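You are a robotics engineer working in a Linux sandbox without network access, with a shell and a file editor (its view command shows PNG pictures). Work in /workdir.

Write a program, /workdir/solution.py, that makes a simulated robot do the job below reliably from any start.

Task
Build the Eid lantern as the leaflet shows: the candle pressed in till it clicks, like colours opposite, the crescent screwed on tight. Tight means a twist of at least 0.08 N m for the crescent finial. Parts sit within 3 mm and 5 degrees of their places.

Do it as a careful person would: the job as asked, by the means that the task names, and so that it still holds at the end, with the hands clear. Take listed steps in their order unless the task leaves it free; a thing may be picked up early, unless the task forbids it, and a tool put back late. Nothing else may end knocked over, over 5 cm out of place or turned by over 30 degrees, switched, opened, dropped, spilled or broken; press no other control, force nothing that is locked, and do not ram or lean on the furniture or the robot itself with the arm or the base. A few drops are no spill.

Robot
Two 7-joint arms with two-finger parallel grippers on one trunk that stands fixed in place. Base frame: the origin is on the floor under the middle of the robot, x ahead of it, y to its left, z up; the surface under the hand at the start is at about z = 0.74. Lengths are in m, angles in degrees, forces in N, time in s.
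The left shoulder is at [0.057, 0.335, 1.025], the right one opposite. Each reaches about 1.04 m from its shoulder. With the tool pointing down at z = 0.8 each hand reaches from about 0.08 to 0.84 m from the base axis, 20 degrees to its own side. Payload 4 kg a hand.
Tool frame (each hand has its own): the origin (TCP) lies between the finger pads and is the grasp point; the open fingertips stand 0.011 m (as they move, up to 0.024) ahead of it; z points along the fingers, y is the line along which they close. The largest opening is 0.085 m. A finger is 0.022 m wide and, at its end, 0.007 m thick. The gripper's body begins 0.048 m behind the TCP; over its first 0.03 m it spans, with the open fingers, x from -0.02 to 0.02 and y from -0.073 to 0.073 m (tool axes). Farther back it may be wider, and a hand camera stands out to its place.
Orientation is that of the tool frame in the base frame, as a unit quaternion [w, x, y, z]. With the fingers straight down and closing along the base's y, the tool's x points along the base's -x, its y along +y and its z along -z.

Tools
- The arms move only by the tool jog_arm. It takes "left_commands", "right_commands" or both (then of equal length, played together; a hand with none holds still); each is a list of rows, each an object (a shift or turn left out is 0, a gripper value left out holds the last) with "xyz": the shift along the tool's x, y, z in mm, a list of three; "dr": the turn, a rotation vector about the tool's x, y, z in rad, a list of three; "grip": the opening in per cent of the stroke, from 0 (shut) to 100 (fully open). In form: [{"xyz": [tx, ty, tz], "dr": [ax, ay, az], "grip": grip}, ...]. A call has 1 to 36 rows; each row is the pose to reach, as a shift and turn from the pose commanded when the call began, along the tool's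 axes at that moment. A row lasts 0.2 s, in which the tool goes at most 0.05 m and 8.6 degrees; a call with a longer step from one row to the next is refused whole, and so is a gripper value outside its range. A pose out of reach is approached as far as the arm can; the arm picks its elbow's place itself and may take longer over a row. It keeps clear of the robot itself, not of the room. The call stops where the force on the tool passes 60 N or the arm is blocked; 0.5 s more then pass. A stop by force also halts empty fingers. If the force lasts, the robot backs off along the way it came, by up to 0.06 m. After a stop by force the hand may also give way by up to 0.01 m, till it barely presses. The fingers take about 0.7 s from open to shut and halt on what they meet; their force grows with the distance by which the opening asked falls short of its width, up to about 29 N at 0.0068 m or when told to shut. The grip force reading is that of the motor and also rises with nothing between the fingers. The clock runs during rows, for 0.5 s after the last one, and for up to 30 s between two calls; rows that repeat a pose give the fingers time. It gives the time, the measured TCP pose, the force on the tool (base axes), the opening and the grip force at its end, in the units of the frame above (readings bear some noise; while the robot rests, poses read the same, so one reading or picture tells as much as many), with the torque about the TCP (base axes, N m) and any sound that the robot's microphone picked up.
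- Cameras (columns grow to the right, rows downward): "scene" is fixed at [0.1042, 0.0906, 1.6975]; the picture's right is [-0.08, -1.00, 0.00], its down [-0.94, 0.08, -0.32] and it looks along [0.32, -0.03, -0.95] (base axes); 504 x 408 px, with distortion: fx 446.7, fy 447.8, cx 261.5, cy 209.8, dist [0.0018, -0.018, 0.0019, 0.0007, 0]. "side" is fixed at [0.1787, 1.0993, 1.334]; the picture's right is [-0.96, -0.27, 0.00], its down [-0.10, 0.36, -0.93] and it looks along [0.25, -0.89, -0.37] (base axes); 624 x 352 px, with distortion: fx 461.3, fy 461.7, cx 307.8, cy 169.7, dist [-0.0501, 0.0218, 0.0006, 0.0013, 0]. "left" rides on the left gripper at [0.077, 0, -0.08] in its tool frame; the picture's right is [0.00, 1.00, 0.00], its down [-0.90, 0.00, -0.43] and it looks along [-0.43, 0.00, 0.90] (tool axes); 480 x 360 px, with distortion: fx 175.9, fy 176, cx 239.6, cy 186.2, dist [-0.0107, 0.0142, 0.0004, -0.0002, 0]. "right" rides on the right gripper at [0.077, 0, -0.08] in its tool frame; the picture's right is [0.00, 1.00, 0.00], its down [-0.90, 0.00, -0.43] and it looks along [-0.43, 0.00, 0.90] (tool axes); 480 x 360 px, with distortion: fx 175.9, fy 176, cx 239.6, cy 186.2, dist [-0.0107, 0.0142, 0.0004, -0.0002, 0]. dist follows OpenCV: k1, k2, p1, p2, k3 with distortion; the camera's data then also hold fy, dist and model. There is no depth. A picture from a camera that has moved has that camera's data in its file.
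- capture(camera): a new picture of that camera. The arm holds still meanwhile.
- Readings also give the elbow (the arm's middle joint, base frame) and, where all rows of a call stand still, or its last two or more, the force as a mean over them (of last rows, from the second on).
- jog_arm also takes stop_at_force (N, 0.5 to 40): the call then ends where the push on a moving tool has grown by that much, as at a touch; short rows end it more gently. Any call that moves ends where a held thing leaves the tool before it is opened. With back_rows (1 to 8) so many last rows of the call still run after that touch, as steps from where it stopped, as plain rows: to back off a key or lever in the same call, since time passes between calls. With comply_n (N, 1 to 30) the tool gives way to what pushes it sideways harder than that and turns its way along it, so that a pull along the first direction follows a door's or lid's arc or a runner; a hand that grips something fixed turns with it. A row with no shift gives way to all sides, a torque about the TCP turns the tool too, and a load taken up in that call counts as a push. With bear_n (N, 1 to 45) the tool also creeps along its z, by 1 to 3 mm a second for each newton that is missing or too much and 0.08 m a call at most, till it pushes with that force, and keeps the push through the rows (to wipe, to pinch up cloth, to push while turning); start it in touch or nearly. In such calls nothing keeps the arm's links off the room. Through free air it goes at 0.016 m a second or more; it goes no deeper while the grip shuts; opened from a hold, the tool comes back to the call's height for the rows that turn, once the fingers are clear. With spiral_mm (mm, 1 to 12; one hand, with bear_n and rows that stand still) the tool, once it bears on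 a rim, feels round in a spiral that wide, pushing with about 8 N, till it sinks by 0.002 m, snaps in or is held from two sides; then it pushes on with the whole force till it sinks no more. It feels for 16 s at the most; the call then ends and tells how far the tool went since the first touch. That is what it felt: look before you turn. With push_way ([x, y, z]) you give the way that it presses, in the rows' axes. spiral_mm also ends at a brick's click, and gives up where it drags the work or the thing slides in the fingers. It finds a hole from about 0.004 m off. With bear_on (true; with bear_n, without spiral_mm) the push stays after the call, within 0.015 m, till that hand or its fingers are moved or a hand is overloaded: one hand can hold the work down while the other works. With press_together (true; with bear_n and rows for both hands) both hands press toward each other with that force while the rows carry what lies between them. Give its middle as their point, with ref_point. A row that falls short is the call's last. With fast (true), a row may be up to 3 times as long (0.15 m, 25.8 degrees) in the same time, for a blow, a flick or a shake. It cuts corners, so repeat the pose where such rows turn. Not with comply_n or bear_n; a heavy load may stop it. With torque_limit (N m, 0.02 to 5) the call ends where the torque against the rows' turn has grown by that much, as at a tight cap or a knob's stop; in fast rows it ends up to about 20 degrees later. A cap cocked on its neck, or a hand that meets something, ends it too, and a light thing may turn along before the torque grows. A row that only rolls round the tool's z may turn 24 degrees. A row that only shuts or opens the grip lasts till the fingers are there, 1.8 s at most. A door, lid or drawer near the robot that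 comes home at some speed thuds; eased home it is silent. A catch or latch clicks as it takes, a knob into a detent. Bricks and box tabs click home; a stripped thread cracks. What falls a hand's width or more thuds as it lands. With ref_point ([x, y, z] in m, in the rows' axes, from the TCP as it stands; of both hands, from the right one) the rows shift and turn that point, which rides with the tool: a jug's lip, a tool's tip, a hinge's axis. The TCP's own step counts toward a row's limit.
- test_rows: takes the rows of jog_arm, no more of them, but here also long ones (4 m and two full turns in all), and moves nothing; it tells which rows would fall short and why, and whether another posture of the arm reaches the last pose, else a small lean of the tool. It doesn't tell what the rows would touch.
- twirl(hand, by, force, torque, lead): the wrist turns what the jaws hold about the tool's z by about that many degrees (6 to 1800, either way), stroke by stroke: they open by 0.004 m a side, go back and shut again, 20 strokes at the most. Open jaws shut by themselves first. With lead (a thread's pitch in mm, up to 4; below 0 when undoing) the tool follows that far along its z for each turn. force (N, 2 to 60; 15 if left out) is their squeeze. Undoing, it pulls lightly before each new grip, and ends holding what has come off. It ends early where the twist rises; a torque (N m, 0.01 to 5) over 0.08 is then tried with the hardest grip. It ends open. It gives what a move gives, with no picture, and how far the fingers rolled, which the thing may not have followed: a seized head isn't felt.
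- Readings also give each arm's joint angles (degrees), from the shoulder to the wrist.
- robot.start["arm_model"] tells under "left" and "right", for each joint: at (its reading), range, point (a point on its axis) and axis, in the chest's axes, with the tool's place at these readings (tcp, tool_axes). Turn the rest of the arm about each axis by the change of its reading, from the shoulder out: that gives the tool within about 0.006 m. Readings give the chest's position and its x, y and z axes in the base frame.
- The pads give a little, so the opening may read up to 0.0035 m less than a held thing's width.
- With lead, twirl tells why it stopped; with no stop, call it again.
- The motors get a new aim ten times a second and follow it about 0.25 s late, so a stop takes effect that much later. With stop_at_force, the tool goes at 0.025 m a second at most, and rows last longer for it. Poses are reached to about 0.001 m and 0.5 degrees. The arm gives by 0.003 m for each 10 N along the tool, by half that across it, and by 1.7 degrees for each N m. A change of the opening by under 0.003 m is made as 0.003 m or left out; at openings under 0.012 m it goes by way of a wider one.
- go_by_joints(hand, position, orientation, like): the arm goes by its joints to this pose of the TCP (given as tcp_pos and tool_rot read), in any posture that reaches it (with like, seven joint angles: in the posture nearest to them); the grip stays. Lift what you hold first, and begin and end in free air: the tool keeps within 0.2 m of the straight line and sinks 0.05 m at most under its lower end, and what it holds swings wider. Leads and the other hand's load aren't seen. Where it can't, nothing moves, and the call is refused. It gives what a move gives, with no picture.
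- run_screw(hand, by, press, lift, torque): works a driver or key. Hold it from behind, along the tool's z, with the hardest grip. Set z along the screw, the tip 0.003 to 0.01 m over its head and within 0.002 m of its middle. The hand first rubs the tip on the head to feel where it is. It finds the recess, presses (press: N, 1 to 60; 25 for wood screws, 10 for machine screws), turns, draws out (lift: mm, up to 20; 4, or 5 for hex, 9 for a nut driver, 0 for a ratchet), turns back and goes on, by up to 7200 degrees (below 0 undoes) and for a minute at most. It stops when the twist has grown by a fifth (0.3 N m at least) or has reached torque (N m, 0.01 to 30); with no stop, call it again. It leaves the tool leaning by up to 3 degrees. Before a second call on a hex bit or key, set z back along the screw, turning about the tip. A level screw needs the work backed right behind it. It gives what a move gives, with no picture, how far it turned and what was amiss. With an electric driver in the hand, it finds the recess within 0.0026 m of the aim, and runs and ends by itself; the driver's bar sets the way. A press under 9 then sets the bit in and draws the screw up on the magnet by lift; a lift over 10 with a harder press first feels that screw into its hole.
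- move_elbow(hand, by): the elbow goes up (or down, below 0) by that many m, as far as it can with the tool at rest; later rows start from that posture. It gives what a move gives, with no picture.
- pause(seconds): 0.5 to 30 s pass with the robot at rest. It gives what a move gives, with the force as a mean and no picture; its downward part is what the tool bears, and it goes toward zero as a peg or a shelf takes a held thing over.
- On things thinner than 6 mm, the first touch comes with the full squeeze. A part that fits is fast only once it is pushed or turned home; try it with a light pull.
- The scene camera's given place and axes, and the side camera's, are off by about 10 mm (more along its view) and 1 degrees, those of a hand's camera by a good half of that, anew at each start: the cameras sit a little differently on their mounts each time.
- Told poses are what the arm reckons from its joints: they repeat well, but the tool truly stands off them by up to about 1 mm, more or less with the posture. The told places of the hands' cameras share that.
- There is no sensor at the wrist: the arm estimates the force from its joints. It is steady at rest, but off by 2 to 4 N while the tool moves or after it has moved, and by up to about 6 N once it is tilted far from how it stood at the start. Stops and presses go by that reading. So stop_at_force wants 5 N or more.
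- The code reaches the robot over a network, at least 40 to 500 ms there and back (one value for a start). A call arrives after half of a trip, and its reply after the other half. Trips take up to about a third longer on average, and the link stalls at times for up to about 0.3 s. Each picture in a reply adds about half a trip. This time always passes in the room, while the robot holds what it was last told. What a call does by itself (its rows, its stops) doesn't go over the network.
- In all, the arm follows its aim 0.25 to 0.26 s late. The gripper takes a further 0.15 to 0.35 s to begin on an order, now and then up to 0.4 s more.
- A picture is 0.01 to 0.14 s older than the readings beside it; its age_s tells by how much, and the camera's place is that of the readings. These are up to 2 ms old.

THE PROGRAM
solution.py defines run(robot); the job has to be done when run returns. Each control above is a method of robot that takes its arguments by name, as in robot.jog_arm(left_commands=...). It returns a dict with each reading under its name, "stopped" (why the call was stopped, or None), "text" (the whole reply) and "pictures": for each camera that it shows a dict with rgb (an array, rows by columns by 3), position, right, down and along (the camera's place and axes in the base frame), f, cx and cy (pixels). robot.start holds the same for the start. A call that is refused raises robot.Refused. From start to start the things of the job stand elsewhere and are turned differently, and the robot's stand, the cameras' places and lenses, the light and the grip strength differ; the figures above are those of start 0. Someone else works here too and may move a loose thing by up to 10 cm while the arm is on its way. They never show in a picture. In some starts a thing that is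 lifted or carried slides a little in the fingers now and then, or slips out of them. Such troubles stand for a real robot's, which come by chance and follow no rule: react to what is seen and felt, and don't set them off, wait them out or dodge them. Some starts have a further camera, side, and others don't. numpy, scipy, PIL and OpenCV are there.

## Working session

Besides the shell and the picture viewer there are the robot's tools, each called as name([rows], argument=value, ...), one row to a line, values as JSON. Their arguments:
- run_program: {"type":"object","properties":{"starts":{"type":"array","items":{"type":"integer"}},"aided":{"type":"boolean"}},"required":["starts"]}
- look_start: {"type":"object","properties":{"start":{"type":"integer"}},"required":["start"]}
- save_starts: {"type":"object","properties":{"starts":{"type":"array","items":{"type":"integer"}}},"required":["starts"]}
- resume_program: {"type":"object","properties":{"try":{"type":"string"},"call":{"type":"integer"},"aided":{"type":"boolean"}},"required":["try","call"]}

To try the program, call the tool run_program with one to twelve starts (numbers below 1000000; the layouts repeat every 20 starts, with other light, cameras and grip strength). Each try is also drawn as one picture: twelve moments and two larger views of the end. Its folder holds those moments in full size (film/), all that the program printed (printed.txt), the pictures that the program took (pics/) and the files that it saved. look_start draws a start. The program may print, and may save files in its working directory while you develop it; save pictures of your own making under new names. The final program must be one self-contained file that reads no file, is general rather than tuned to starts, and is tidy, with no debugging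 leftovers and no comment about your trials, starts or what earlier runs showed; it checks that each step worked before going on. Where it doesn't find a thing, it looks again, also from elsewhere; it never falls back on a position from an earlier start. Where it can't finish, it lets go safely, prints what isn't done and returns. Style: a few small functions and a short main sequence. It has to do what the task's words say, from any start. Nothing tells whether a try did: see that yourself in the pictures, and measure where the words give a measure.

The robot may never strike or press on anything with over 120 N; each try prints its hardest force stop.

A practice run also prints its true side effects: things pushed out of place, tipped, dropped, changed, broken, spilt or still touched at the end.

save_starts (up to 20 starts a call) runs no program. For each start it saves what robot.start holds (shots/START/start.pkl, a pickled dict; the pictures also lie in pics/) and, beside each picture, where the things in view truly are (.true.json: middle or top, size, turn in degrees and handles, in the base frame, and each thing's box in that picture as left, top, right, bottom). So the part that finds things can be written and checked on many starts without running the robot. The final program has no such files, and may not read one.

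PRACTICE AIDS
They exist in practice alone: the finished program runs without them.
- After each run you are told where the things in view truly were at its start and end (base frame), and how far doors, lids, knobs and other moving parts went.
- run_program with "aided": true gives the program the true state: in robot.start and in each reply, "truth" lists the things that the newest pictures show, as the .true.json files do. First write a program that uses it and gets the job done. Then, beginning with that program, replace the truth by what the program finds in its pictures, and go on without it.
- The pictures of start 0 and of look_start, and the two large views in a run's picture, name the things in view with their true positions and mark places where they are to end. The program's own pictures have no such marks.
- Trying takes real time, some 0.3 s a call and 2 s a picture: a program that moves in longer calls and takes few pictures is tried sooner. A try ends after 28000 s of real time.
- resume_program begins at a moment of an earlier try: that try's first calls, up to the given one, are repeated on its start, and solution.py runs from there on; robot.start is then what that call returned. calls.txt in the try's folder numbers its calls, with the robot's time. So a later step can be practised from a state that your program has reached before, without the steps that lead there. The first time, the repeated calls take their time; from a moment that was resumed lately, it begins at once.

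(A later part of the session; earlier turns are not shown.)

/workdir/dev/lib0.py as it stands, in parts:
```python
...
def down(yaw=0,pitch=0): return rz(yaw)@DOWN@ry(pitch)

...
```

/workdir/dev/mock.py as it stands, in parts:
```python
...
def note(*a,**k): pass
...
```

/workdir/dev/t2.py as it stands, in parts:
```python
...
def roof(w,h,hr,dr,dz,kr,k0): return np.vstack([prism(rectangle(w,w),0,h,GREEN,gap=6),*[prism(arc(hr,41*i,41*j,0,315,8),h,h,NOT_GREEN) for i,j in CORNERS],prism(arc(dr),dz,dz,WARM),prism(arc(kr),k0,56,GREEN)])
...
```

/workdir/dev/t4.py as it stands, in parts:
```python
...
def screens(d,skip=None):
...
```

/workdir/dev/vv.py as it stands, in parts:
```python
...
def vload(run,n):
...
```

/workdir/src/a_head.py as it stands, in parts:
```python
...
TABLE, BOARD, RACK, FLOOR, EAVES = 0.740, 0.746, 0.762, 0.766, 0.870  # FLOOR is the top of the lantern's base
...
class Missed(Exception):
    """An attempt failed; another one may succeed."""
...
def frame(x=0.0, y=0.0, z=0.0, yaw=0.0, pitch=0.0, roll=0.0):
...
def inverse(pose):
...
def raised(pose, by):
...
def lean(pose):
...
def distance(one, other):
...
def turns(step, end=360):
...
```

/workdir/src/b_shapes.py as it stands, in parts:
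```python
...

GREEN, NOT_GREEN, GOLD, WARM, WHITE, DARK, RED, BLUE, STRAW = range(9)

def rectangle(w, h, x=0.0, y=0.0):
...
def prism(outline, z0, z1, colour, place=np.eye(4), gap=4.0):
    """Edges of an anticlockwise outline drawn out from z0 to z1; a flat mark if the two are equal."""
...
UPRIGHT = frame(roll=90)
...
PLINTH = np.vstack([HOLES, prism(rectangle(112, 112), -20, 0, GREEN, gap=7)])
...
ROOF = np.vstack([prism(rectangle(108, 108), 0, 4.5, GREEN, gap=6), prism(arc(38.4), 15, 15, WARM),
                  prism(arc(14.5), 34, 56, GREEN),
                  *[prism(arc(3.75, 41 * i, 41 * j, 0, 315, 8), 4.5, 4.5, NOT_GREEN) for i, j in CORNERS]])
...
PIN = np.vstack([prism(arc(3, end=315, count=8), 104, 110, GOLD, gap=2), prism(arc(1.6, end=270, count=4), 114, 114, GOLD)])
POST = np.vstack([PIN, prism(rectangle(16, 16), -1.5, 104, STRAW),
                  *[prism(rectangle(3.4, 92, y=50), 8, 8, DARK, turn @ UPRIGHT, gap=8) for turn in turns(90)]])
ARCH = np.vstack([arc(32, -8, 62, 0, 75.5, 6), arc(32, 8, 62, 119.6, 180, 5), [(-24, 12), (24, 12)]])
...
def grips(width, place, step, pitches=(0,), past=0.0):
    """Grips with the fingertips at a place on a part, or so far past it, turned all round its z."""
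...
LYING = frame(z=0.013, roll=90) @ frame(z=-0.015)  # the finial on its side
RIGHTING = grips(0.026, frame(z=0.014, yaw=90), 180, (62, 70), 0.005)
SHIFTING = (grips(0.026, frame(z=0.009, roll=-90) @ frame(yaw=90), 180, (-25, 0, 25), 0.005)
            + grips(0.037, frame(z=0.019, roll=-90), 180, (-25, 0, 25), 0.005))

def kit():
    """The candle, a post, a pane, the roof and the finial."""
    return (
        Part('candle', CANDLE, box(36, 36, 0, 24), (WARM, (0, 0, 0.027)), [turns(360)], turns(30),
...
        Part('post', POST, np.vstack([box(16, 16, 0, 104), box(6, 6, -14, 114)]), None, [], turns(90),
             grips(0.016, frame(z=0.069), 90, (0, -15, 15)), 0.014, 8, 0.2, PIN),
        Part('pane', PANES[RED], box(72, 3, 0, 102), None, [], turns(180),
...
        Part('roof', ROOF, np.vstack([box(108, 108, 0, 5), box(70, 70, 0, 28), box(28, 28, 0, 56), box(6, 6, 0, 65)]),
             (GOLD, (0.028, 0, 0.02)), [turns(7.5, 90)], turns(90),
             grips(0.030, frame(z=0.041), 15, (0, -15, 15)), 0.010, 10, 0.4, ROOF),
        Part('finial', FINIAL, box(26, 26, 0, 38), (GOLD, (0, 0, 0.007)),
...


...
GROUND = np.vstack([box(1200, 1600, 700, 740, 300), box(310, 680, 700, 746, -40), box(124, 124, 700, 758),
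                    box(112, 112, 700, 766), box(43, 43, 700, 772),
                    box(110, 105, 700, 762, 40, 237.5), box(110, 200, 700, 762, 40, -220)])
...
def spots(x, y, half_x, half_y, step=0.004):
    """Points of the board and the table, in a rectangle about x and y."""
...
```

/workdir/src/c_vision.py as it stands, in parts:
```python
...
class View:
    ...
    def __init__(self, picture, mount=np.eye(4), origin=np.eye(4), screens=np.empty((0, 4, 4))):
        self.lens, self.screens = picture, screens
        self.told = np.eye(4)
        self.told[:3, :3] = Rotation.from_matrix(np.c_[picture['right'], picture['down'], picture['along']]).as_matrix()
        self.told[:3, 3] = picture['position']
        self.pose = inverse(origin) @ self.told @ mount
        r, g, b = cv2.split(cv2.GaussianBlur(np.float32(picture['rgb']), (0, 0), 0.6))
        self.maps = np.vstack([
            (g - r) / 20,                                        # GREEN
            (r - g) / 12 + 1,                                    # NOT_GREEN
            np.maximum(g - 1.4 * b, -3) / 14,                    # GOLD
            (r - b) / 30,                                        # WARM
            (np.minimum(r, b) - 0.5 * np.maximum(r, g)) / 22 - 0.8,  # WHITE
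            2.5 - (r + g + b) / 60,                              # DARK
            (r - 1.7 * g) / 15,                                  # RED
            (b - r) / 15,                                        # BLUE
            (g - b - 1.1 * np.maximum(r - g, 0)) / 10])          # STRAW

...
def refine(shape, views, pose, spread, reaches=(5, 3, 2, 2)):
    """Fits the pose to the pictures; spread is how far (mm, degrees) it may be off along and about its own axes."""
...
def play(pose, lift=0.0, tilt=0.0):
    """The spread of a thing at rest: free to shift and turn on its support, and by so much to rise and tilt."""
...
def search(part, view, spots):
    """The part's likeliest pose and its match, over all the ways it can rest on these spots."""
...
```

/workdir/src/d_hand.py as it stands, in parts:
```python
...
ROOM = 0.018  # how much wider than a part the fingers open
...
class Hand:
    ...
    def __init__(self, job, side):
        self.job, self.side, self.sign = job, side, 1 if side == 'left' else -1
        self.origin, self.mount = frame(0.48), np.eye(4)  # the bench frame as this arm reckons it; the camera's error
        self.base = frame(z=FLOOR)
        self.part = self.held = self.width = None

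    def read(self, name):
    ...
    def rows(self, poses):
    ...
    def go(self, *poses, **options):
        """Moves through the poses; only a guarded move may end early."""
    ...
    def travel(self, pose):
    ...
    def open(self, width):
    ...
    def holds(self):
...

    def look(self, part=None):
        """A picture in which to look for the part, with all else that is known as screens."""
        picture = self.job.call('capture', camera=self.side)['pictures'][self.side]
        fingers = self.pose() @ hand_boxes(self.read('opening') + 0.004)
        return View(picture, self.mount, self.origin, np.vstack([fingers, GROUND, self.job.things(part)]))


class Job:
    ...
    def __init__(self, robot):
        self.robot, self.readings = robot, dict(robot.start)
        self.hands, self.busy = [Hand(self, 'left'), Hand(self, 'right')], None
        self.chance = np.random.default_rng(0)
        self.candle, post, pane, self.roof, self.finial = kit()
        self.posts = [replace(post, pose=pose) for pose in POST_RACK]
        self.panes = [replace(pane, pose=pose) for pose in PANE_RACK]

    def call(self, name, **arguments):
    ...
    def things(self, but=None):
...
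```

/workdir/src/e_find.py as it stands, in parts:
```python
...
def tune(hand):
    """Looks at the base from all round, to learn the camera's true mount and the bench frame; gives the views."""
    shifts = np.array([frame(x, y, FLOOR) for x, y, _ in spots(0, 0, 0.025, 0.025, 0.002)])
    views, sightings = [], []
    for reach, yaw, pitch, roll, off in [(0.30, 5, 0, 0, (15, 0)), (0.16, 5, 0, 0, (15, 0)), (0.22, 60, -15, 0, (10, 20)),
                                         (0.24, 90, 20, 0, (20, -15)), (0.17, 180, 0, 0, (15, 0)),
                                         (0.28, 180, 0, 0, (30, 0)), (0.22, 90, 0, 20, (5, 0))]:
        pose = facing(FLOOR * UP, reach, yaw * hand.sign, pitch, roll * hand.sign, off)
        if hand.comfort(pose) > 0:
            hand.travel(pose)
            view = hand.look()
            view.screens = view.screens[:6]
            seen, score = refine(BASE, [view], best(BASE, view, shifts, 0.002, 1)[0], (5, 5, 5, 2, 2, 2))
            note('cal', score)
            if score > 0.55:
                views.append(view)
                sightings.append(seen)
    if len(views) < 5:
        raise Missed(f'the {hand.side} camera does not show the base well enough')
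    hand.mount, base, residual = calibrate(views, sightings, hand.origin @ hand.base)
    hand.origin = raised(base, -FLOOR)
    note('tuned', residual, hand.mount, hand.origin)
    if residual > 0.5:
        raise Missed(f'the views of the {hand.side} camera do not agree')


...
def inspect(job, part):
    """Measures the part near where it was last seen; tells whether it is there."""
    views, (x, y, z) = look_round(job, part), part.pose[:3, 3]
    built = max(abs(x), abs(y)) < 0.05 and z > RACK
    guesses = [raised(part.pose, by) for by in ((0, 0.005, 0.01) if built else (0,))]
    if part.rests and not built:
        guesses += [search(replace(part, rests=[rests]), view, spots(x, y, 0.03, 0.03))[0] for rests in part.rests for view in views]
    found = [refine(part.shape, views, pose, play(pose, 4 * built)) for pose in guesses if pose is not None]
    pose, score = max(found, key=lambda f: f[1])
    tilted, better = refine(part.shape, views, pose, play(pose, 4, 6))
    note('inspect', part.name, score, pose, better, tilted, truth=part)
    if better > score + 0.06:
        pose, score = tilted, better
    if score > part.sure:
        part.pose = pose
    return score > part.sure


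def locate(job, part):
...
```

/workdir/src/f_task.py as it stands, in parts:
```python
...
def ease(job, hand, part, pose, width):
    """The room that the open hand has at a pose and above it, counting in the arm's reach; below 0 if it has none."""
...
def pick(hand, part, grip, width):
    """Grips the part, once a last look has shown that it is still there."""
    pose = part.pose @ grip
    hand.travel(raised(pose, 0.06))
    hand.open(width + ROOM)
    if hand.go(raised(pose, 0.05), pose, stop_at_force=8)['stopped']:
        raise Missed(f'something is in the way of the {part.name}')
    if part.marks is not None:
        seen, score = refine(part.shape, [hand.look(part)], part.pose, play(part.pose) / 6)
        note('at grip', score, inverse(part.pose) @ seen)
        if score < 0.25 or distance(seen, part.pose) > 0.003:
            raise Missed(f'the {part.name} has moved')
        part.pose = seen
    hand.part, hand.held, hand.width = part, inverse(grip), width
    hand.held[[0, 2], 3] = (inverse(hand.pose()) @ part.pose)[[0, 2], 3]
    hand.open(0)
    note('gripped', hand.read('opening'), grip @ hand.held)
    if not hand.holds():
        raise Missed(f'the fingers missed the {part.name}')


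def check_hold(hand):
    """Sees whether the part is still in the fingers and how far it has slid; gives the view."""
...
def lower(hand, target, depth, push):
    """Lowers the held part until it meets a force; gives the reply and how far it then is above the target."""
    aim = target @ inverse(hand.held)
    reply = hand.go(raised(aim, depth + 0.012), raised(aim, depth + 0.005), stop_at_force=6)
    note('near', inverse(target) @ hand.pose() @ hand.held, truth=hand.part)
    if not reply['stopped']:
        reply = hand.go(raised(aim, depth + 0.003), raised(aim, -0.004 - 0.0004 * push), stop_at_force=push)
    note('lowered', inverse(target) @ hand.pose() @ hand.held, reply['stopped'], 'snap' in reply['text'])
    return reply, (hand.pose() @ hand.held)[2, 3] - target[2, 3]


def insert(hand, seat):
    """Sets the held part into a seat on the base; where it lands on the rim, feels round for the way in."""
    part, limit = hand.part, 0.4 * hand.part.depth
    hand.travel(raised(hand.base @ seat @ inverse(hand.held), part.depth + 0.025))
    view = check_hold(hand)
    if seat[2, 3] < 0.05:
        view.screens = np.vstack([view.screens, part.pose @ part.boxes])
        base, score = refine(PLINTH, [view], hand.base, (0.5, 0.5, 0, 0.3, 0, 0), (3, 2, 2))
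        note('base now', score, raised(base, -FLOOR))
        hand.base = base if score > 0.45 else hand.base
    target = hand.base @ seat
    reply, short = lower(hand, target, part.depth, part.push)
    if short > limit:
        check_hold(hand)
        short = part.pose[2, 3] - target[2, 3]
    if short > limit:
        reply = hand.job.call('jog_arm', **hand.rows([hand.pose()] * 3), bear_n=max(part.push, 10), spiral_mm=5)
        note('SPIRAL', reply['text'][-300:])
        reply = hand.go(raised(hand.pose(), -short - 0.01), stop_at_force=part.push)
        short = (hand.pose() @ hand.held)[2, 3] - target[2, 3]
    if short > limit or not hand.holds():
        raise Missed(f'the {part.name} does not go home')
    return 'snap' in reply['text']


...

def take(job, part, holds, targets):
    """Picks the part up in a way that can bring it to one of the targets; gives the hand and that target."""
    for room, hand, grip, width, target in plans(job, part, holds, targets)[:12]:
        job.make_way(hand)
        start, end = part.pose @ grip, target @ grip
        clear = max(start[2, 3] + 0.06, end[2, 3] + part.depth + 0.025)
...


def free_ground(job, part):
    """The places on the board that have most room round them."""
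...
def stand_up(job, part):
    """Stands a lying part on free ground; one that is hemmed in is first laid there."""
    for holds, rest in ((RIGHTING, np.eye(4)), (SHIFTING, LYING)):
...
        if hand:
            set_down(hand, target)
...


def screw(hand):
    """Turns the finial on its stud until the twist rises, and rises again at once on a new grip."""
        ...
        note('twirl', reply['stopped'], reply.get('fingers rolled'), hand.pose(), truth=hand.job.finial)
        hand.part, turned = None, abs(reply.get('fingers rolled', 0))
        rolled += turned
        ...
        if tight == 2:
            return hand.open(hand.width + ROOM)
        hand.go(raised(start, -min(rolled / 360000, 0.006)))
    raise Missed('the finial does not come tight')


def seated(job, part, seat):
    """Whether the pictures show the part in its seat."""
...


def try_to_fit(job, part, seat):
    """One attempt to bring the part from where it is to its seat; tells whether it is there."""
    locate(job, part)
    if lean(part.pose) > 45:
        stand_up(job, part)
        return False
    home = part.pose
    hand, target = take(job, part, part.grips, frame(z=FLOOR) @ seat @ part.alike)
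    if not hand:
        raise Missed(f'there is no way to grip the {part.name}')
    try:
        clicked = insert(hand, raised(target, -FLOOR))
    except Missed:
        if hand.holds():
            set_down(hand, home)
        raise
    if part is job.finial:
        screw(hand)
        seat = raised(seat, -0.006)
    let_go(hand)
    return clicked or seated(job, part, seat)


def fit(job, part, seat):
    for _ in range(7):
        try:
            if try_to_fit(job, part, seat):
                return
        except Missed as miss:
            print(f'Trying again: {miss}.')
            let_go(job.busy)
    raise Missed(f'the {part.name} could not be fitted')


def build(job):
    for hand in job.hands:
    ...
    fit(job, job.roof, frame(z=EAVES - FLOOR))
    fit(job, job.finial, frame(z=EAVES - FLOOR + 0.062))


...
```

View /workdir/v/m.png

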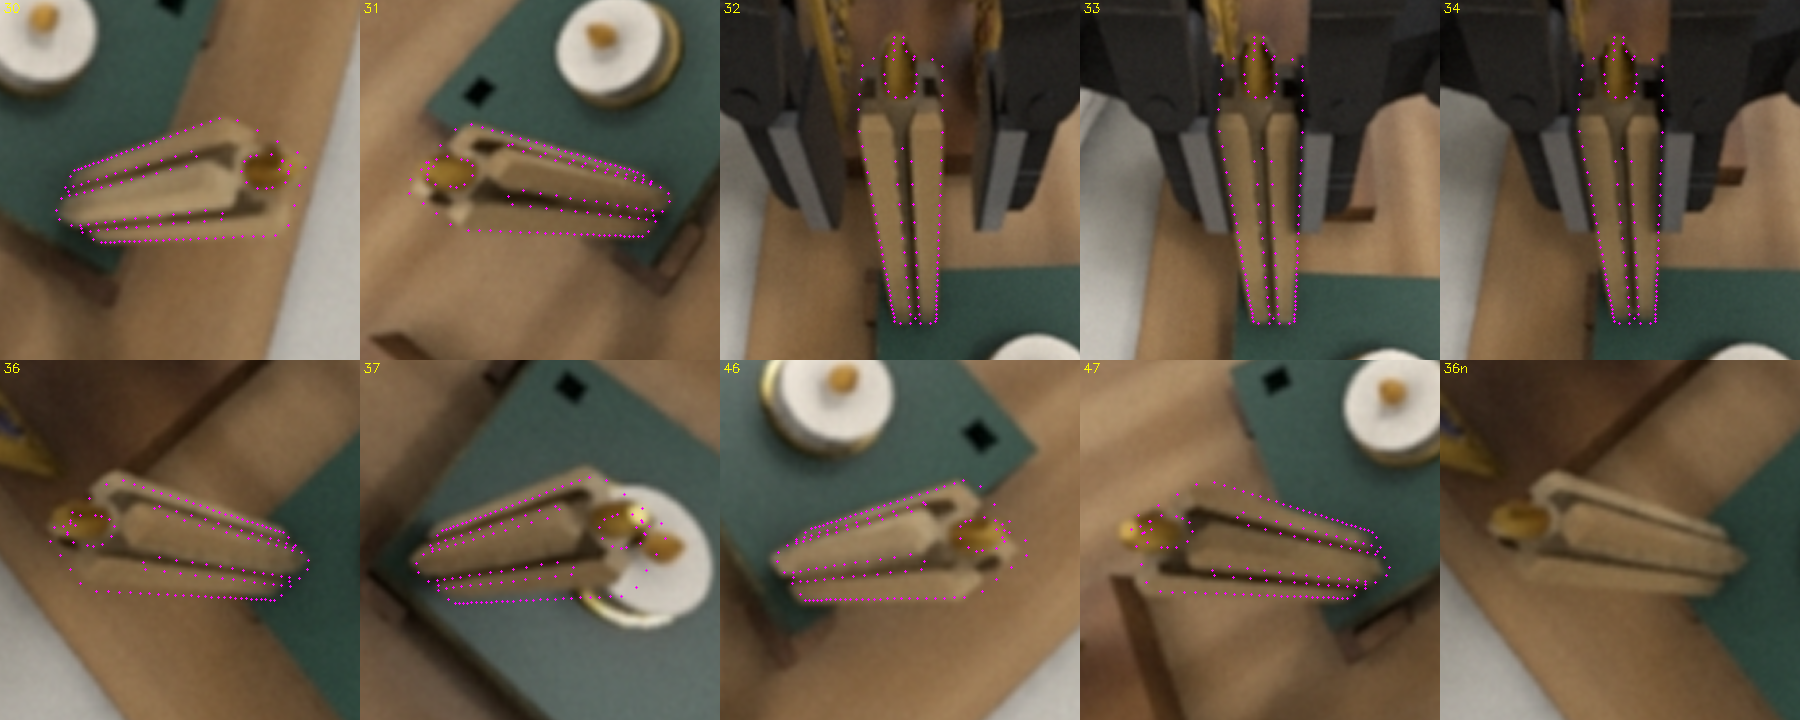

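```bash
cd /workdir && python3 - <<'E'
def sub(f,*pairs):
    s=open(f).read()
    for a,b in pairs:
        assert a in s,(f,a)
        s=s.replace(a,b)
    open(f,'w').write(s)
sub('src/b_shapes.py',("RED, BLUE, STRAW = range(9)","RED, BLUE, STRAW, SHADE = range(10)"),("prism(rectangle(3.4, 92, y=50), 8, 8, DARK","prism(rectangle(3.6, 92, y=50), 8, 8, SHADE"),
    ("turn @ UPRIGHT, gap=8)","turn @ UPRIGHT, gap=4)"),
    ("0.014, 8, 0.2, PIN","0.014, 15, 0.25, PIN"),("0.010, 10, 0.4","0.010, 12, 0.4"),
    ("""SHIFTING = (grips(0.026, frame(z=0.009, roll=-90) @ frame(yaw=90), 180, (-25, 0, 25), 0.005)
            + grips(0.037, frame(z=0.019, roll=-90), 180, (-25, 0, 25), 0.005))""",
     """SHIFTING = [grip for past in (0.005, 0.0025) for width, z, yaw in ((0.026, 0.009, 90), (0.037, 0.019, 0))
            for grip in grips(width, frame(z=z, roll=-90) @ frame(yaw=yaw), 180, (-25, 0, 25), past)]"""))
sub('src/c_vision.py',("""(g - b - 1.1 * np.maximum(r - g, 0)) / 10])          # STRAW""","""(g - b - 1.1 * np.maximum(r - g, 0)) / 10,           # STRAW
            30 - 4 * np.log(r + g + b + 30)])                    # SHADE"""))
sub('src/d_hand.py',("        self.base = frame(z=FLOOR)\n",""),("self.part = self.held = self.width = None","self.part = self.held = self.width = self.home = None"),
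    ("        self.chance =","        self.base = frame(z=FLOOR)\n        self.chance ="))
sub('src/e_find.py',("hand.origin @ hand.base)","raised(hand.origin, FLOOR))"),
("""    built = max(abs(x), abs(y)) < 0.05 and z > RACK
    guesses = [raised(part.pose, by) for by in ((0, 0.005, 0.01) if built else (0,))]
    if part.rests and not built:
        guesses += [search(replace(part, rests=[rests]), view, spots(x, y, 0.03, 0.03))[0] for rests in part.rests for view in views]
    found = [refine(part.shape, views, pose, play(pose, 4 * built)) for pose in guesses if pose is not None]
    pose, score = max(found, key=lambda f: f[1])
    tilted, better = refine(part.shape, views, pose, play(pose, 4, 6))
    note('inspect', part.name, score, pose, better, tilted, truth=part)
    if better > score + 0.06:
        pose, score = tilted, better
""","""    if max(abs(x), abs(y)) < 0.05 and z > RACK:
        found = [refine(part.shape, views, raised(part.pose, by), (1, 1, 3, 8 if part is job.finial else 1, 0, 0)) for by in (0, 0.006)]
    elif part.rests:
        guesses = [search(replace(part, rests=[rests]), view, spots(x, y, 0.03, 0.03))[0] for rests in part.rests for view in views]
        found = [refine(part.shape, views, pose, play(pose)) for pose in [part.pose, *guesses] if pose is not None]
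        pose = max(found, key=lambda f: f[1])[0]
        tilted, score = refine(part.shape, views, pose, play(pose, 4, 6))
        note('tilted', score, tilted)
        found.append((tilted, score - 0.06))
    else:
        found = [refine(part.shape, views, part.pose, (0.7, 0.7, 0, 0.1, 0, 0))]
    pose, score = max(found, key=lambda f: f[1])
    note('inspect', part.name, score, pose, truth=part)
"""))
s=open('src/f_task.py').read()
a=s.index("def insert("); b=s.index("def take(")
s=s[:a]+'''def sight_base(job, view):
    """Measures the base anew, or the roof once that hides it."""
    view.screens = np.vstack([view.screens[:10], GROUND, job.things(job.roof)])
    shape, pose = (ROOF, job.roof.pose) if job.busy.part is job.finial else (PLINTH, job.base)
    seen, score = refine(shape, [view], pose, (0.5, 0.5, 0, 0.3, 0, 0), (3, 2, 2))
    note('base now', score, raised(seen @ inverse(pose) @ job.base, -FLOOR))
    if score > 0.4:
        job.base = seen @ inverse(pose) @ job.base


def insert(hand, seat):
    """Presses the held part into its seat; where it lands on the rim, feels round for the way in."""
    job, part = hand.job, hand.part
    hand.travel(raised(job.base @ seat @ inverse(hand.held), part.depth + 0.025))
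    view = check_hold(hand)
    if part is not job.roof:
        sight_base(job, view)
    target, slack = job.base @ seat, 0.003 if part.marks is not None else 0.025
    reply = lower(hand, target, part.depth, part.push)
    for remedy in ({'spiral_mm': 5}, {}, None):
        if not hand.holds() or hand.above(target) > slack:
            check_hold(hand)
        if hand.above(target) < slack and (part is not job.candle or 'snap' in reply['text'] or remedy is None):
            return
        if remedy is not None and (not remedy or hand.above(target) > 0.6 * part.depth):
            reply = job.call('jog_arm', **hand.rows([hand.pose()] * 8), bear_n=part.push + 5 * (not remedy), **remedy)
            note('REMEDY', remedy, hand.above(target) * 1000, reply['text'][-220:])
    raise Missed(f'the {part.name} does not go home')


def set_down(hand, target):
    hand.travel(raised(target @ inverse(hand.held), 0.045))
    check_hold(hand)
    lower(hand, target, 0.016, 6)


def let_go(hand):
    if hand.holds():
        hand.part.pose = hand.pose() @ hand.held
    hand.open(hand.width + ROOM)
    hand.part = None


def put_back(hand):
    """Frees the hand after a mishap: what it still holds goes back to where it came from, or else straight down."""
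    if hand.holds():
        try:
            set_down(hand, hand.home)
        except Missed:
            hand.go(raised(hand.pose(), -0.25), stop_at_force=6)
    let_go(hand)


'''+s[b:]
a=s.index("def seated("); b=s.index("def build(")
s=s[:a]+'''def try_to_fit(job, part, seat):
    """One attempt to bring the part from where it is to its seat; tells whether it is known to be there."""
    locate(job, part)
    if distance(part.pose, job.base @ seat) < 0.0028:
        return True
    if lean(part.pose) > 45:
        stand_up(job, part)
        return False
    hand, target = take(job, part, part.grips, job.base @ raised(seat, 0.006 * (part is job.finial)) @ part.alike)
    if not hand:
        raise Missed(f'there is no way to grip the {part.name}')
    insert(hand, inverse(job.base) @ target)
    if part is job.finial:
        screw(hand)
    let_go(hand)
    part.pose = job.base @ seat @ max(part.alike, key=lambda turn: (job.base @ seat @ turn)[:3, 0] @ part.pose[:3, 0])
    return part not in (*job.panes, job.finial)


def fit(job, part, seat):
    for _ in range(8):
        try:
            if try_to_fit(job, part, seat):
                return
        except Missed as miss:
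            print(f'Trying again: {miss}.')
            if job.busy.part:
                put_back(job.busy)
    raise Missed(f'the {part.name} could not be fitted')


'''+s[b:]
open('src/f_task.py','w').write(s)
sub('src/f_task.py',("EAVES - FLOOR + 0.062","EAVES - FLOOR + 0.056"),
 ("hand.part, hand.held, hand.width = part, inverse(grip), width","hand.part, hand.held, hand.width, hand.home = part, inverse(grip), width, part.pose"),
 ("    return reply, (hand.pose() @ hand.held)[2, 3] - target[2, 3]","    return reply"),
 ("until it meets a force; gives the reply and how far it then is above the target.","onto the target until it meets a force."),
 ("        hand.part, turned = None, abs(reply.get('fingers rolled', 0))","        turned = abs(reply.get('fingers rolled', 0))"),
 ("            return hand.open(hand.width + ROOM)\n","            return\n"),
 ("""        hand, target = take(job, part, holds, [place @ turn @ rest for place in free_ground(job, part) for turn in turns(30)])
""","""        targets = [place @ turn @ rest for place in free_ground(job, part) for turn in turns(30)]
        if rest is LYING:
            targets = [target for target in targets if any(
                lean(target @ grip) < 36 and ease(job, hand, part, target @ grip, width) > 0.01
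                for hand in job.hands for grip, width in RIGHTING)]
        hand, target = take(job, part, holds, targets)
"""),
 ("refine(part.shape, [hand.look(part)], part.pose, play(part.pose) / 6)","refine(part.shape, [hand.look(part)], part.pose, play(part.pose) / 8)"))
sub('src/d_hand.py',("    def look(self","    def above(self, target):\n        return (self.pose() @ self.held)[2, 3] - target[2, 3]\n\n    def look(self"))
E
python3 dev/mk.py; cat > dev/t9.py <<'E'
exec(open('/workdir/dev/vv.py').read())
for a in (24,28,30,36,38,40,42,44,46):
    (d,v),(e,w)=vload('014',a),vload('014',a+1)
    print(a,refine(POST,[v,w],d['part_pose'],(1,1,3,1,0,0))[1].round(2),refine(POST,[v,w],frame(0.02,0.015)@d['part_pose'],(1,1,3,1,0,0))[1].round(2),end='; ')
E
python3 dev/t9.py; python3 dev/t6.py | head -3
```

```text
929 lines
24 0.47 -0.03; 28 0.4 0.02; 30 0.38 0.06; 36 0.39 -0.02; 38 0.39 -0.01; 40 0.4 -0.01; 42 0.4 -0.0; 44 0.39 -0.01; 46 0.39 0.11;       local x y z | fixed x y | y0 y1 x0| scores
post 36 mean [-0.14 -0.1  -0.44  0.04  0.09  0.17  0.53  0.37  0.54  0.44  0.64] sd [0.58 0.42 0.6  0.56 0.39 0.36 0.35 0.85 0.06 0.09 0.12] max [1.38 0.91 1.61 1.55 0.89 0.76 1.31 1.86 0.63 0.63] minscore 0.34
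  min scores [0.37 0.21 0.34]
```

run_program(starts=[0], aided=true)

```text
start 0: the program ran to its end; ended at 625 s after 272 calls; force stops 0; side effects: none; picture: runs/015_start0/film.png
truly, at the start (base frame, m): corner post middle [0.472, 0.277, 0.812], turned -90.0 degrees; corner post middle [0.472, 0.212, 0.812], turned -90.0 degrees; corner post middle [0.542, 0.277, 0.812], turned -90.0 degrees; corner post middle [0.542, 0.212, 0.812], turned -90.0 degrees; red window pane middle [0.472, -0.163, 0.797], turned -90.0 degrees; blue window pane middle [0.472, -0.263, 0.797], turned -90.0 degrees; red window pane middle [0.542, -0.263, 0.797], turned -90.0 degrees; blue window pane middle [0.542, -0.163, 0.797], turned -90.0 degrees; lantern roof middle [0.336, 0.188, 0.778], turned 121.0 degrees; battery candle middle [0.364, 0.05, 0.764], turned 23.0 degrees; crescent finial middle [0.326, -0.139, 0.759], turned 94.0 degrees; lantern jig middle [0.427, 0.007, 0.751], turned -90.0 degrees; lantern base middle [0.467, 0.007, 0.759], turned -90.0 degrees; leaflet middle [0.77, -0.041, 0.873], turned -104.0 degrees
truly, at the end (base frame, m): corner post middle [0.508, 0.048, 0.816], turned -180.0 degrees; corner post middle [0.508, -0.034, 0.816], turned -90.0 degrees; corner post middle [0.426, 0.049, 0.816], turned -90.0 degrees; corner post middle [0.426, -0.033, 0.816], turned -90.0 degrees; red window pane middle [0.508, 0.007, 0.817], turned -90.0 degrees; blue window pane middle [0.467, -0.034, 0.817], turned 180.0 degrees; red window pane middle [0.426, 0.007, 0.817], turned -90.0 degrees; blue window pane middle [0.467, 0.048, 0.817], turned -180.0 degrees; lantern roof middle [0.467, 0.007, 0.902], turned 90.0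 degrees; battery candle middle [0.467, 0.007, 0.785], turned 28.0 degrees; crescent finial middle [0.467, 0.007, 0.945], turned -120.0 degrees
94 [-131.0 181.3 746.8 30.7 0.1 -0.2] 
 345 #61 inspect roof 0.691 [-131.0 181.3 746.0 30.6 0.0 0.0]  TRUE [-131.0 181.0 778.0] y121.0 t0
 345 #61 plan roof left 15 [135.6 0.0 0.0] [-0.0 0.0 0.9 104.6 0.0 0.0] True 
 354 #62 at grip 0.559 [-0.2 0.4 0.0 -0.0 0.0 0.0] 
 356 #62 gripped 0.0296 [-0.0 0.1 0.4 0.0 0.0 0.0] 
 359 #63 hold 0.517 0.577 [-0.2 -0.0 -0.4 0.2 0.0 0.0]  TRUE [0.0 0.0 938.0] y90.0 t1
 361 #63 near [-0.2 0.8 14.9 0.3 -0.0 -0.2]  TRUE [0.0 1.0 917.0] y90.0 t1
 363 #63 lowered [0.9 -0.1 0.2 -0.2 -0.1 0.2] stopped in row 2 (left hand): force False 
 373 #65 tilted 0.661 [-160.6 -145.5 760.1 94.8 7.2 91.5] 
 373 #65 inspect finial 0.651 [-160.5 -145.5 759.0 94.7 0.0 90.0]  TRUE [-141.0 -144.0 759.0] y95.0 t90
 373 #65 plan finial right 12.5 [-175.3 -28.0 0.0] [-0.1 -0.2 0.8 -60.0 62.0 0.0] True 
 384 #66 at grip 0.489 [-0.1 0.0 1.6 -0.0 -0.8 -0.0] 
 386 #66 gripped 0.026 [0.0 0.2 1.3 0.0 0.0 -0.0] 
 393 #67 hold 0.486 0.486 [-0.3 -0.0 -1.0 -0.0 0.0 0.0]  TRUE [-149.0 -159.0 808.0] y-160.0 t2
 395 #67 near [-0.4 -0.8 20.9 0.0 0.1 -0.2]  TRUE [-149.0 -159.0 785.0] y-160.0 t1
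 397 #67 lowered [0.1 0.3 1.6 -0.1 -0.1 0.2] stopped in row 2 (right hand): force False 
 404 #69 tilted 0.617 [-150.0 -160.0 746.1 20.0 1.0 0.1] 
 404 #69 inspect finial 0.618 [-149.8 -160.0 746.0 20.3 0.0 0.0]  TRUE [-149.0 -160.0 765.0] y-160.0 t0
 404 #69 plan finial right 10.7 [-159.7 0.0 0.0] [-0.0 0.0 1.0 -120.4 0.0 0.0] True 
 414 #70 at grip 0.677 [0.3 -0.1 0.0 -0.0 0.0 0.0] 
 416 #70 gripped 0.026 [0.1 -0.0 0.8 0.0 0.0 0.0] 
 419 #71 hold 0.676 0.676 [0.0 -0.2 1.0 -0.0 0.0 -0.0]  TRUE [-1.0 0.0 984.0] y-121.0 t0
 419 #71 base now 0.721 [0.1 -0.7 -0.0 -0.4 0.0 0.0] 
 420 #71 near [-0.6 0.1 13.2 -0.3 0.1 0.1]  TRUE [0.0 -1.0 963.0] y-121.0 t0
 422 #71 lowered [0.9 0.2 1.8 0.3 0.2 -0.0] stopped in row 2 (right hand): force False 
 472 #71 twirl None 720 [-1.4 1.1 957.4 59.9 -0.4 -0.5]  TRUE [0.0 0.0 949.0] y-116.0 t0
 528 #71 twirl None 720 [-1.8 1.1 955.8 59.7 0.8 0.3]  TRUE [0.0 0.0 947.0] y-112.0 t0
 583 #71 twirl None 720 [-0.7 -1.6 952.7 60.5 0.1 0.7]  TRUE [0.0 0.0 945.0] y-107.0 t0
 602 #71 twirl the twist at the wrist rose to the torque asked for 12 [1.3 0.1 952.4 -138.3 -0.1 0.2]  TRUE [0.0 0.0 945.0] y-121.0 t0
 615 #71 twirl the twist at the wrist rose to the torque asked for 2 [0.0 0.3 951.8 -129.6 -0.2 0.2]  TRUE [0.0 0.0 945.0] y-120.0 t0
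 620 #73 inspect finial 0.514 [-0.6 -0.0 926.7 62.6 0.0 0.0]  TRUE [0.0 0.0 945.0] y-120.0 t0
The lantern is built.
```

```bash
cd /workdir && wc -l src/*.py solution.py && cat src/a_head.py src/b_shapes.py
```

```text
   85 src/a_head.py
  117 src/b_shapes.py
  154 src/c_vision.py
  143 src/d_hand.py
  155 src/e_find.py
  240 src/f_task.py
  928 solution.py
 1822 total
"""Builds the Eid lantern: candle, four posts, red panes, blue panes, roof, crescent finial.

Poses are 4 x 4 matrices in the bench frame: its origin lies on the floor under the lantern's base
and its x points away from the robot. Poses are in metres and degrees, the sizes of things in mm.
"""
import itertools
from dataclasses import dataclass, replace

import cv2
import numpy as np
from scipy.optimize import least_squares
from scipy.spatial.transform import Rotation

TABLE, BOARD, RACK, FLOOR, EAVES = 0.740, 0.746, 0.762, 0.766, 0.870  # FLOOR is the top of the lantern's base
TIP = 0.0225  # how far the fingertips stand ahead of the TCP on a part
UP = np.array([0.0, 0.0, 1.0])
CORNERS = [(1, -1), (-1, -1), (1, 1), (-1, 1)]


class Missed(Exception):
    """An attempt failed; another one may succeed."""


# ---------------------------------------------------------------- poses and boxes

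def frame(x=0.0, y=0.0, z=0.0, yaw=0.0, pitch=0.0, roll=0.0):
    pose = np.eye(4)
    pose[:3, :3] = Rotation.from_euler('ZYX', [yaw, pitch, roll], degrees=True).as_matrix()
    pose[:3, 3] = x, y, z
    return pose


def apply(pose, points):
    return points @ pose[:3, :3].T + pose[:3, 3]


def inverse(pose):
    return np.linalg.inv(pose)


def unit(v):
    return v / (np.linalg.norm(v, axis=-1, keepdims=True) + 1e-12)


def raised(pose, by):
    return frame(z=by) @ pose


def lean(pose):
    return np.degrees(np.arccos(min(pose[2, 2], 1)))


def distance(one, other):
    return np.linalg.norm(one[:3, 3] - other[:3, 3])


def turns(step, end=360):
    return np.array([frame(yaw=yaw) for yaw in np.arange(0, end, step)])


def box(width, depth, z0, z1, x=0.0, y=0.0):
    """A box, as the map that takes the cube from -1 to 1 onto it."""
    size = np.diag([width / 2000, depth / 2000, (z1 - z0) / 2000, 1])
    return (frame(x / 1000, y / 1000, (z0 + z1) / 2000) @ size)[None]


def gap(boxes, others):
    """The least distance between two sets of boxes; below 0 where they overlap."""
    one, other = np.broadcast_arrays(boxes.reshape(-1, 1, 4, 4), others)
    sides = np.concatenate([one[..., :3, :3], other[..., :3, :3]], -1).swapaxes(-1, -2)
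    across = np.cross(sides[..., :3, None, :], sides[..., None, 3:, :]).reshape(*sides.shape[:2], 9, 3)
    axes = unit(np.concatenate([sides, across + 1e-9], -2))
    apart = abs(axes @ (one - other)[..., :3, 3:])[..., 0] - abs(axes @ sides.swapaxes(-1, -2)).sum(-1)
    return apart.max(-1).min()


def hidden(eye, points, boxes):
    """Per point: whether one of the boxes stands between the eye and it."""
    into = inverse(boxes)
    start, ray = (into @ np.r_[eye, 1])[:, None, :3], (points - eye) @ into[:, :3, :3].swapaxes(1, 2) + 1e-9
    low, high = (-1 - start) / ray, (1 - start) / ray
    enter, leave = np.minimum(low, high).max(-1), np.maximum(low, high).min(-1)
    return ((0 < enter) & (enter < np.minimum(leave, 0.985))).any(0)




# ---------------------------------------------------------------- what the parts look like
# A shape is a table of edge samples: point, tangent, the normals of the two faces that meet
# there, and the colour that is stronger inside the edge than outside.

GREEN, NOT_GREEN, GOLD, WARM, WHITE, DARK, RED, BLUE, STRAW, SHADE = range(10)


def rectangle(w, h, x=0.0, y=0.0):
    return np.array([(-w, -h), (w, -h), (w, h), (-w, h)]) / 2 + (x, y)


def arc(r, x=0.0, y=0.0, start=0, end=345, count=24):
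    a = np.radians(np.linspace(start, end, count))
    return np.c_[x + r * np.cos(a), y + r * np.sin(a)]


def prism(outline, z0, z1, colour, place=np.eye(4), gap=4.0):
    """Edges of an anticlockwise outline drawn out from z0 to z1; a flat mark if the two are equal."""
    corners = np.c_[outline, np.zeros(len(outline))]
    sides = np.roll(corners, -1, 0) - corners
    normals = np.cross(unit(sides), UP)
    rows = []
    for k, (corner, side, normal) in enumerate(zip(corners, sides, normals)):
        count = max(1, round(np.linalg.norm(side) / gap))
        for p in corner + np.outer((np.arange(count) + 0.5) / count, side):
            rows.append([p + z1 * UP, unit(side), UP, normal if z1 > z0 else 0.02 * normal - UP])
            if z1 > z0:
                rows.append([p + z0 * UP, unit(side), -UP, normal])
        rows += [[corner + z * UP, UP, normals[k - 1], normal] for z in np.arange(z0 + gap / 2, z1 - 1, gap)]
    rows = np.array(rows) @ place[:3, :3].T
    rows[:, 0] = rows[:, 0] / 1000 + place[:3, 3]
    return np.c_[rows.reshape(-1, 12), np.full(len(rows), colour)].astype(np.float32)


UPRIGHT = frame(roll=90)
HOLES = np.vstack([prism(rectangle(10, 10, 41 * i, 41 * j), 0, 0, DARK, gap=2.5) for i, j in CORNERS])
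PLINTH = np.vstack([HOLES, prism(rectangle(112, 112), -20, 0, GREEN, gap=7)])
BASE = np.vstack([PLINTH, prism(arc(21.5), 6, 6, WARM), prism(arc(19), 6, 6, GREEN)])
CANDLE = np.vstack([prism(arc(18.8), 0, 19.5, WHITE), prism(arc(18.8), 19.5, 19.5, WHITE),
                    prism(arc(4, end=330, count=12), 22.6, 32.8, WARM, gap=2)])
ROOF = np.vstack([prism(rectangle(108, 108), 0, 4.5, GREEN, gap=6), prism(arc(38.4), 15, 15, WARM),
                  prism(arc(14.5), 34, 56, GREEN),
                  *[prism(arc(3.75, 41 * i, 41 * j, 0, 315, 8), 4.5, 4.5, NOT_GREEN) for i, j in CORNERS]])
CRESCENT = np.vstack([arc(13.8, 0, 30.8, 145, 395, 15), arc(11.3, 0, 37.7, 346, 194, 9)])
FINIAL = np.vstack([prism(arc(12.4), 0, 14.8, GOLD, gap=3), prism(CRESCENT, -1.6, 1.6, GOLD, UPRIGHT)])
PIN = np.vstack([prism(arc(3, end=315, count=8), 104, 110, GOLD, gap=2), prism(arc(1.6, end=270, count=4), 114, 114, GOLD)])
POST = np.vstack([PIN, prism(rectangle(16, 16), -1.5, 104, STRAW),
                  *[prism(rectangle(3.6, 92, y=50), 8, 8, SHADE, turn @ UPRIGHT, gap=4) for turn in turns(90)]])
ARCH = np.vstack([arc(32, -8, 62, 0, 75.5, 6), arc(32, 8, 62, 119.6, 180, 5), [(-24, 12), (24, 12)]])
PANES = {colour: np.vstack([prism(rectangle(72, 102, y=51), -1.5, 1.5, GOLD, UPRIGHT),
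                            *[prism(ARCH, 1.5, 1.5, colour, turn @ UPRIGHT) for turn in turns(180)]])
         for colour in (RED, BLUE)}


# ---------------------------------------------------------------- the kit and its jig

@dataclass(eq=False)
class Part:
    name: str
    shape: np.ndarray
    boxes: np.ndarray
    telltale: tuple           # a colour, and a point at which the part shows it
    rests: list               # the ways it can stand or lie loose, each turned all round
    alike: np.ndarray         # turns about its axis that make no difference in its seat
    grips: list               # poses of the hand on it, each with the width between the fingers
    depth: float              # how far it goes into its seat
    push: float               # the force that seats it, in N
    sure: float               # the match above which two views surely show it
    marks: np.ndarray = None  # edges that show the holding hand how far it has slid
    pose: np.ndarray = None   # where it was last seen


def grips(width, place, step, pitches=(0,), past=0.0):
    """Grips with the fingertips at a place on a part, or so far past it, turned all round its z."""
    return [(place @ turn @ frame(pitch=pitch) @ frame(z=TIP - past), width) for turn in turns(step) for pitch in pitches]


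LYING = frame(z=0.013, roll=90) @ frame(z=-0.015)  # the finial on its side
RIGHTING = grips(0.026, frame(z=0.014, yaw=90), 180, (62, 70), 0.005)
SHIFTING = [grip for past in (0.005, 0.0025) for width, z, yaw in ((0.026, 0.009, 90), (0.037, 0.019, 0))
            for grip in grips(width, frame(z=z, roll=-90) @ frame(yaw=yaw), 180, (-25, 0, 25), past)]


def kit():
    """The candle, a post, a pane, the roof and the finial."""
    return (
        Part('candle', CANDLE, box(36, 36, 0, 24), (WARM, (0, 0, 0.027)), [turns(360)], turns(30),
             grips(0.0376, frame(z=0.0095), 15, (0, -15, 15)), 0.006, 25, 0.45, CANDLE),
        Part('post', POST, np.vstack([box(16, 16, 0, 104), box(6, 6, -14, 114)]), None, [], turns(90),
             grips(0.016, frame(z=0.069), 90, (0, -15, 15)), 0.014, 15, 0.25, PIN),
        Part('pane', PANES[RED], box(72, 3, 0, 102), None, [], turns(180),
             grips(0.003, frame(z=0.072), 180, (0, -15, 15)), 0.104, 8, 0.25),
        Part('roof', ROOF, np.vstack([box(108, 108, 0, 5), box(70, 70, 0, 28), box(28, 28, 0, 56), box(6, 6, 0, 65)]),
             (GOLD, (0.028, 0, 0.02)), [turns(7.5, 90)], turns(90),
             grips(0.030, frame(z=0.041), 15, (0, -15, 15)), 0.010, 12, 0.4, ROOF),
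        Part('finial', FINIAL, box(26, 26, 0, 38), (GOLD, (0, 0, 0.007)),
             [turns(15) @ LYING, turns(15, 180)], turns(30),
             grips(0.026, frame(z=0.0035), 180), 0.008, 6, 0.4, FINIAL))


POST_RACK = [frame(x, y, RACK) for y in (0.205, 0.27) for x in (0.005, 0.075)]
PANE_RACK = [frame(x, y, BOARD, 90) for y in (-0.17, -0.27) for x in (0.005, 0.075)]
GROUND = np.vstack([box(1200, 1600, 700, 740, 300), box(310, 680, 700, 746, -40), box(124, 124, 700, 758),
                    box(112, 112, 700, 766), box(43, 43, 700, 772),
                    box(110, 105, 700, 762, 40, 237.5), box(110, 200, 700, 762, 40, -220)])
KEEP_OUT = np.vstack([box(400, 800, 700, 1010, 385), box(1000, 400, 700, 900, 0, 720), box(1000, 400, 700, 900, 0, -720)])
CUSHION = box(1200, 1600, 700, 812)  # as high as a loose part, wherever one may have been put


def spots(x, y, half_x, half_y, step=0.004):
    """Points of the board and the table, in a rectangle about x and y."""
    grid = np.mgrid[x - half_x:x + half_x:step, y - half_y:y + half_y:step].reshape(2, -1).T
    return np.c_[grid, np.where((abs(grid - (-0.04, 0)) < (0.155, 0.34)).all(1), BOARD, TABLE)]
```

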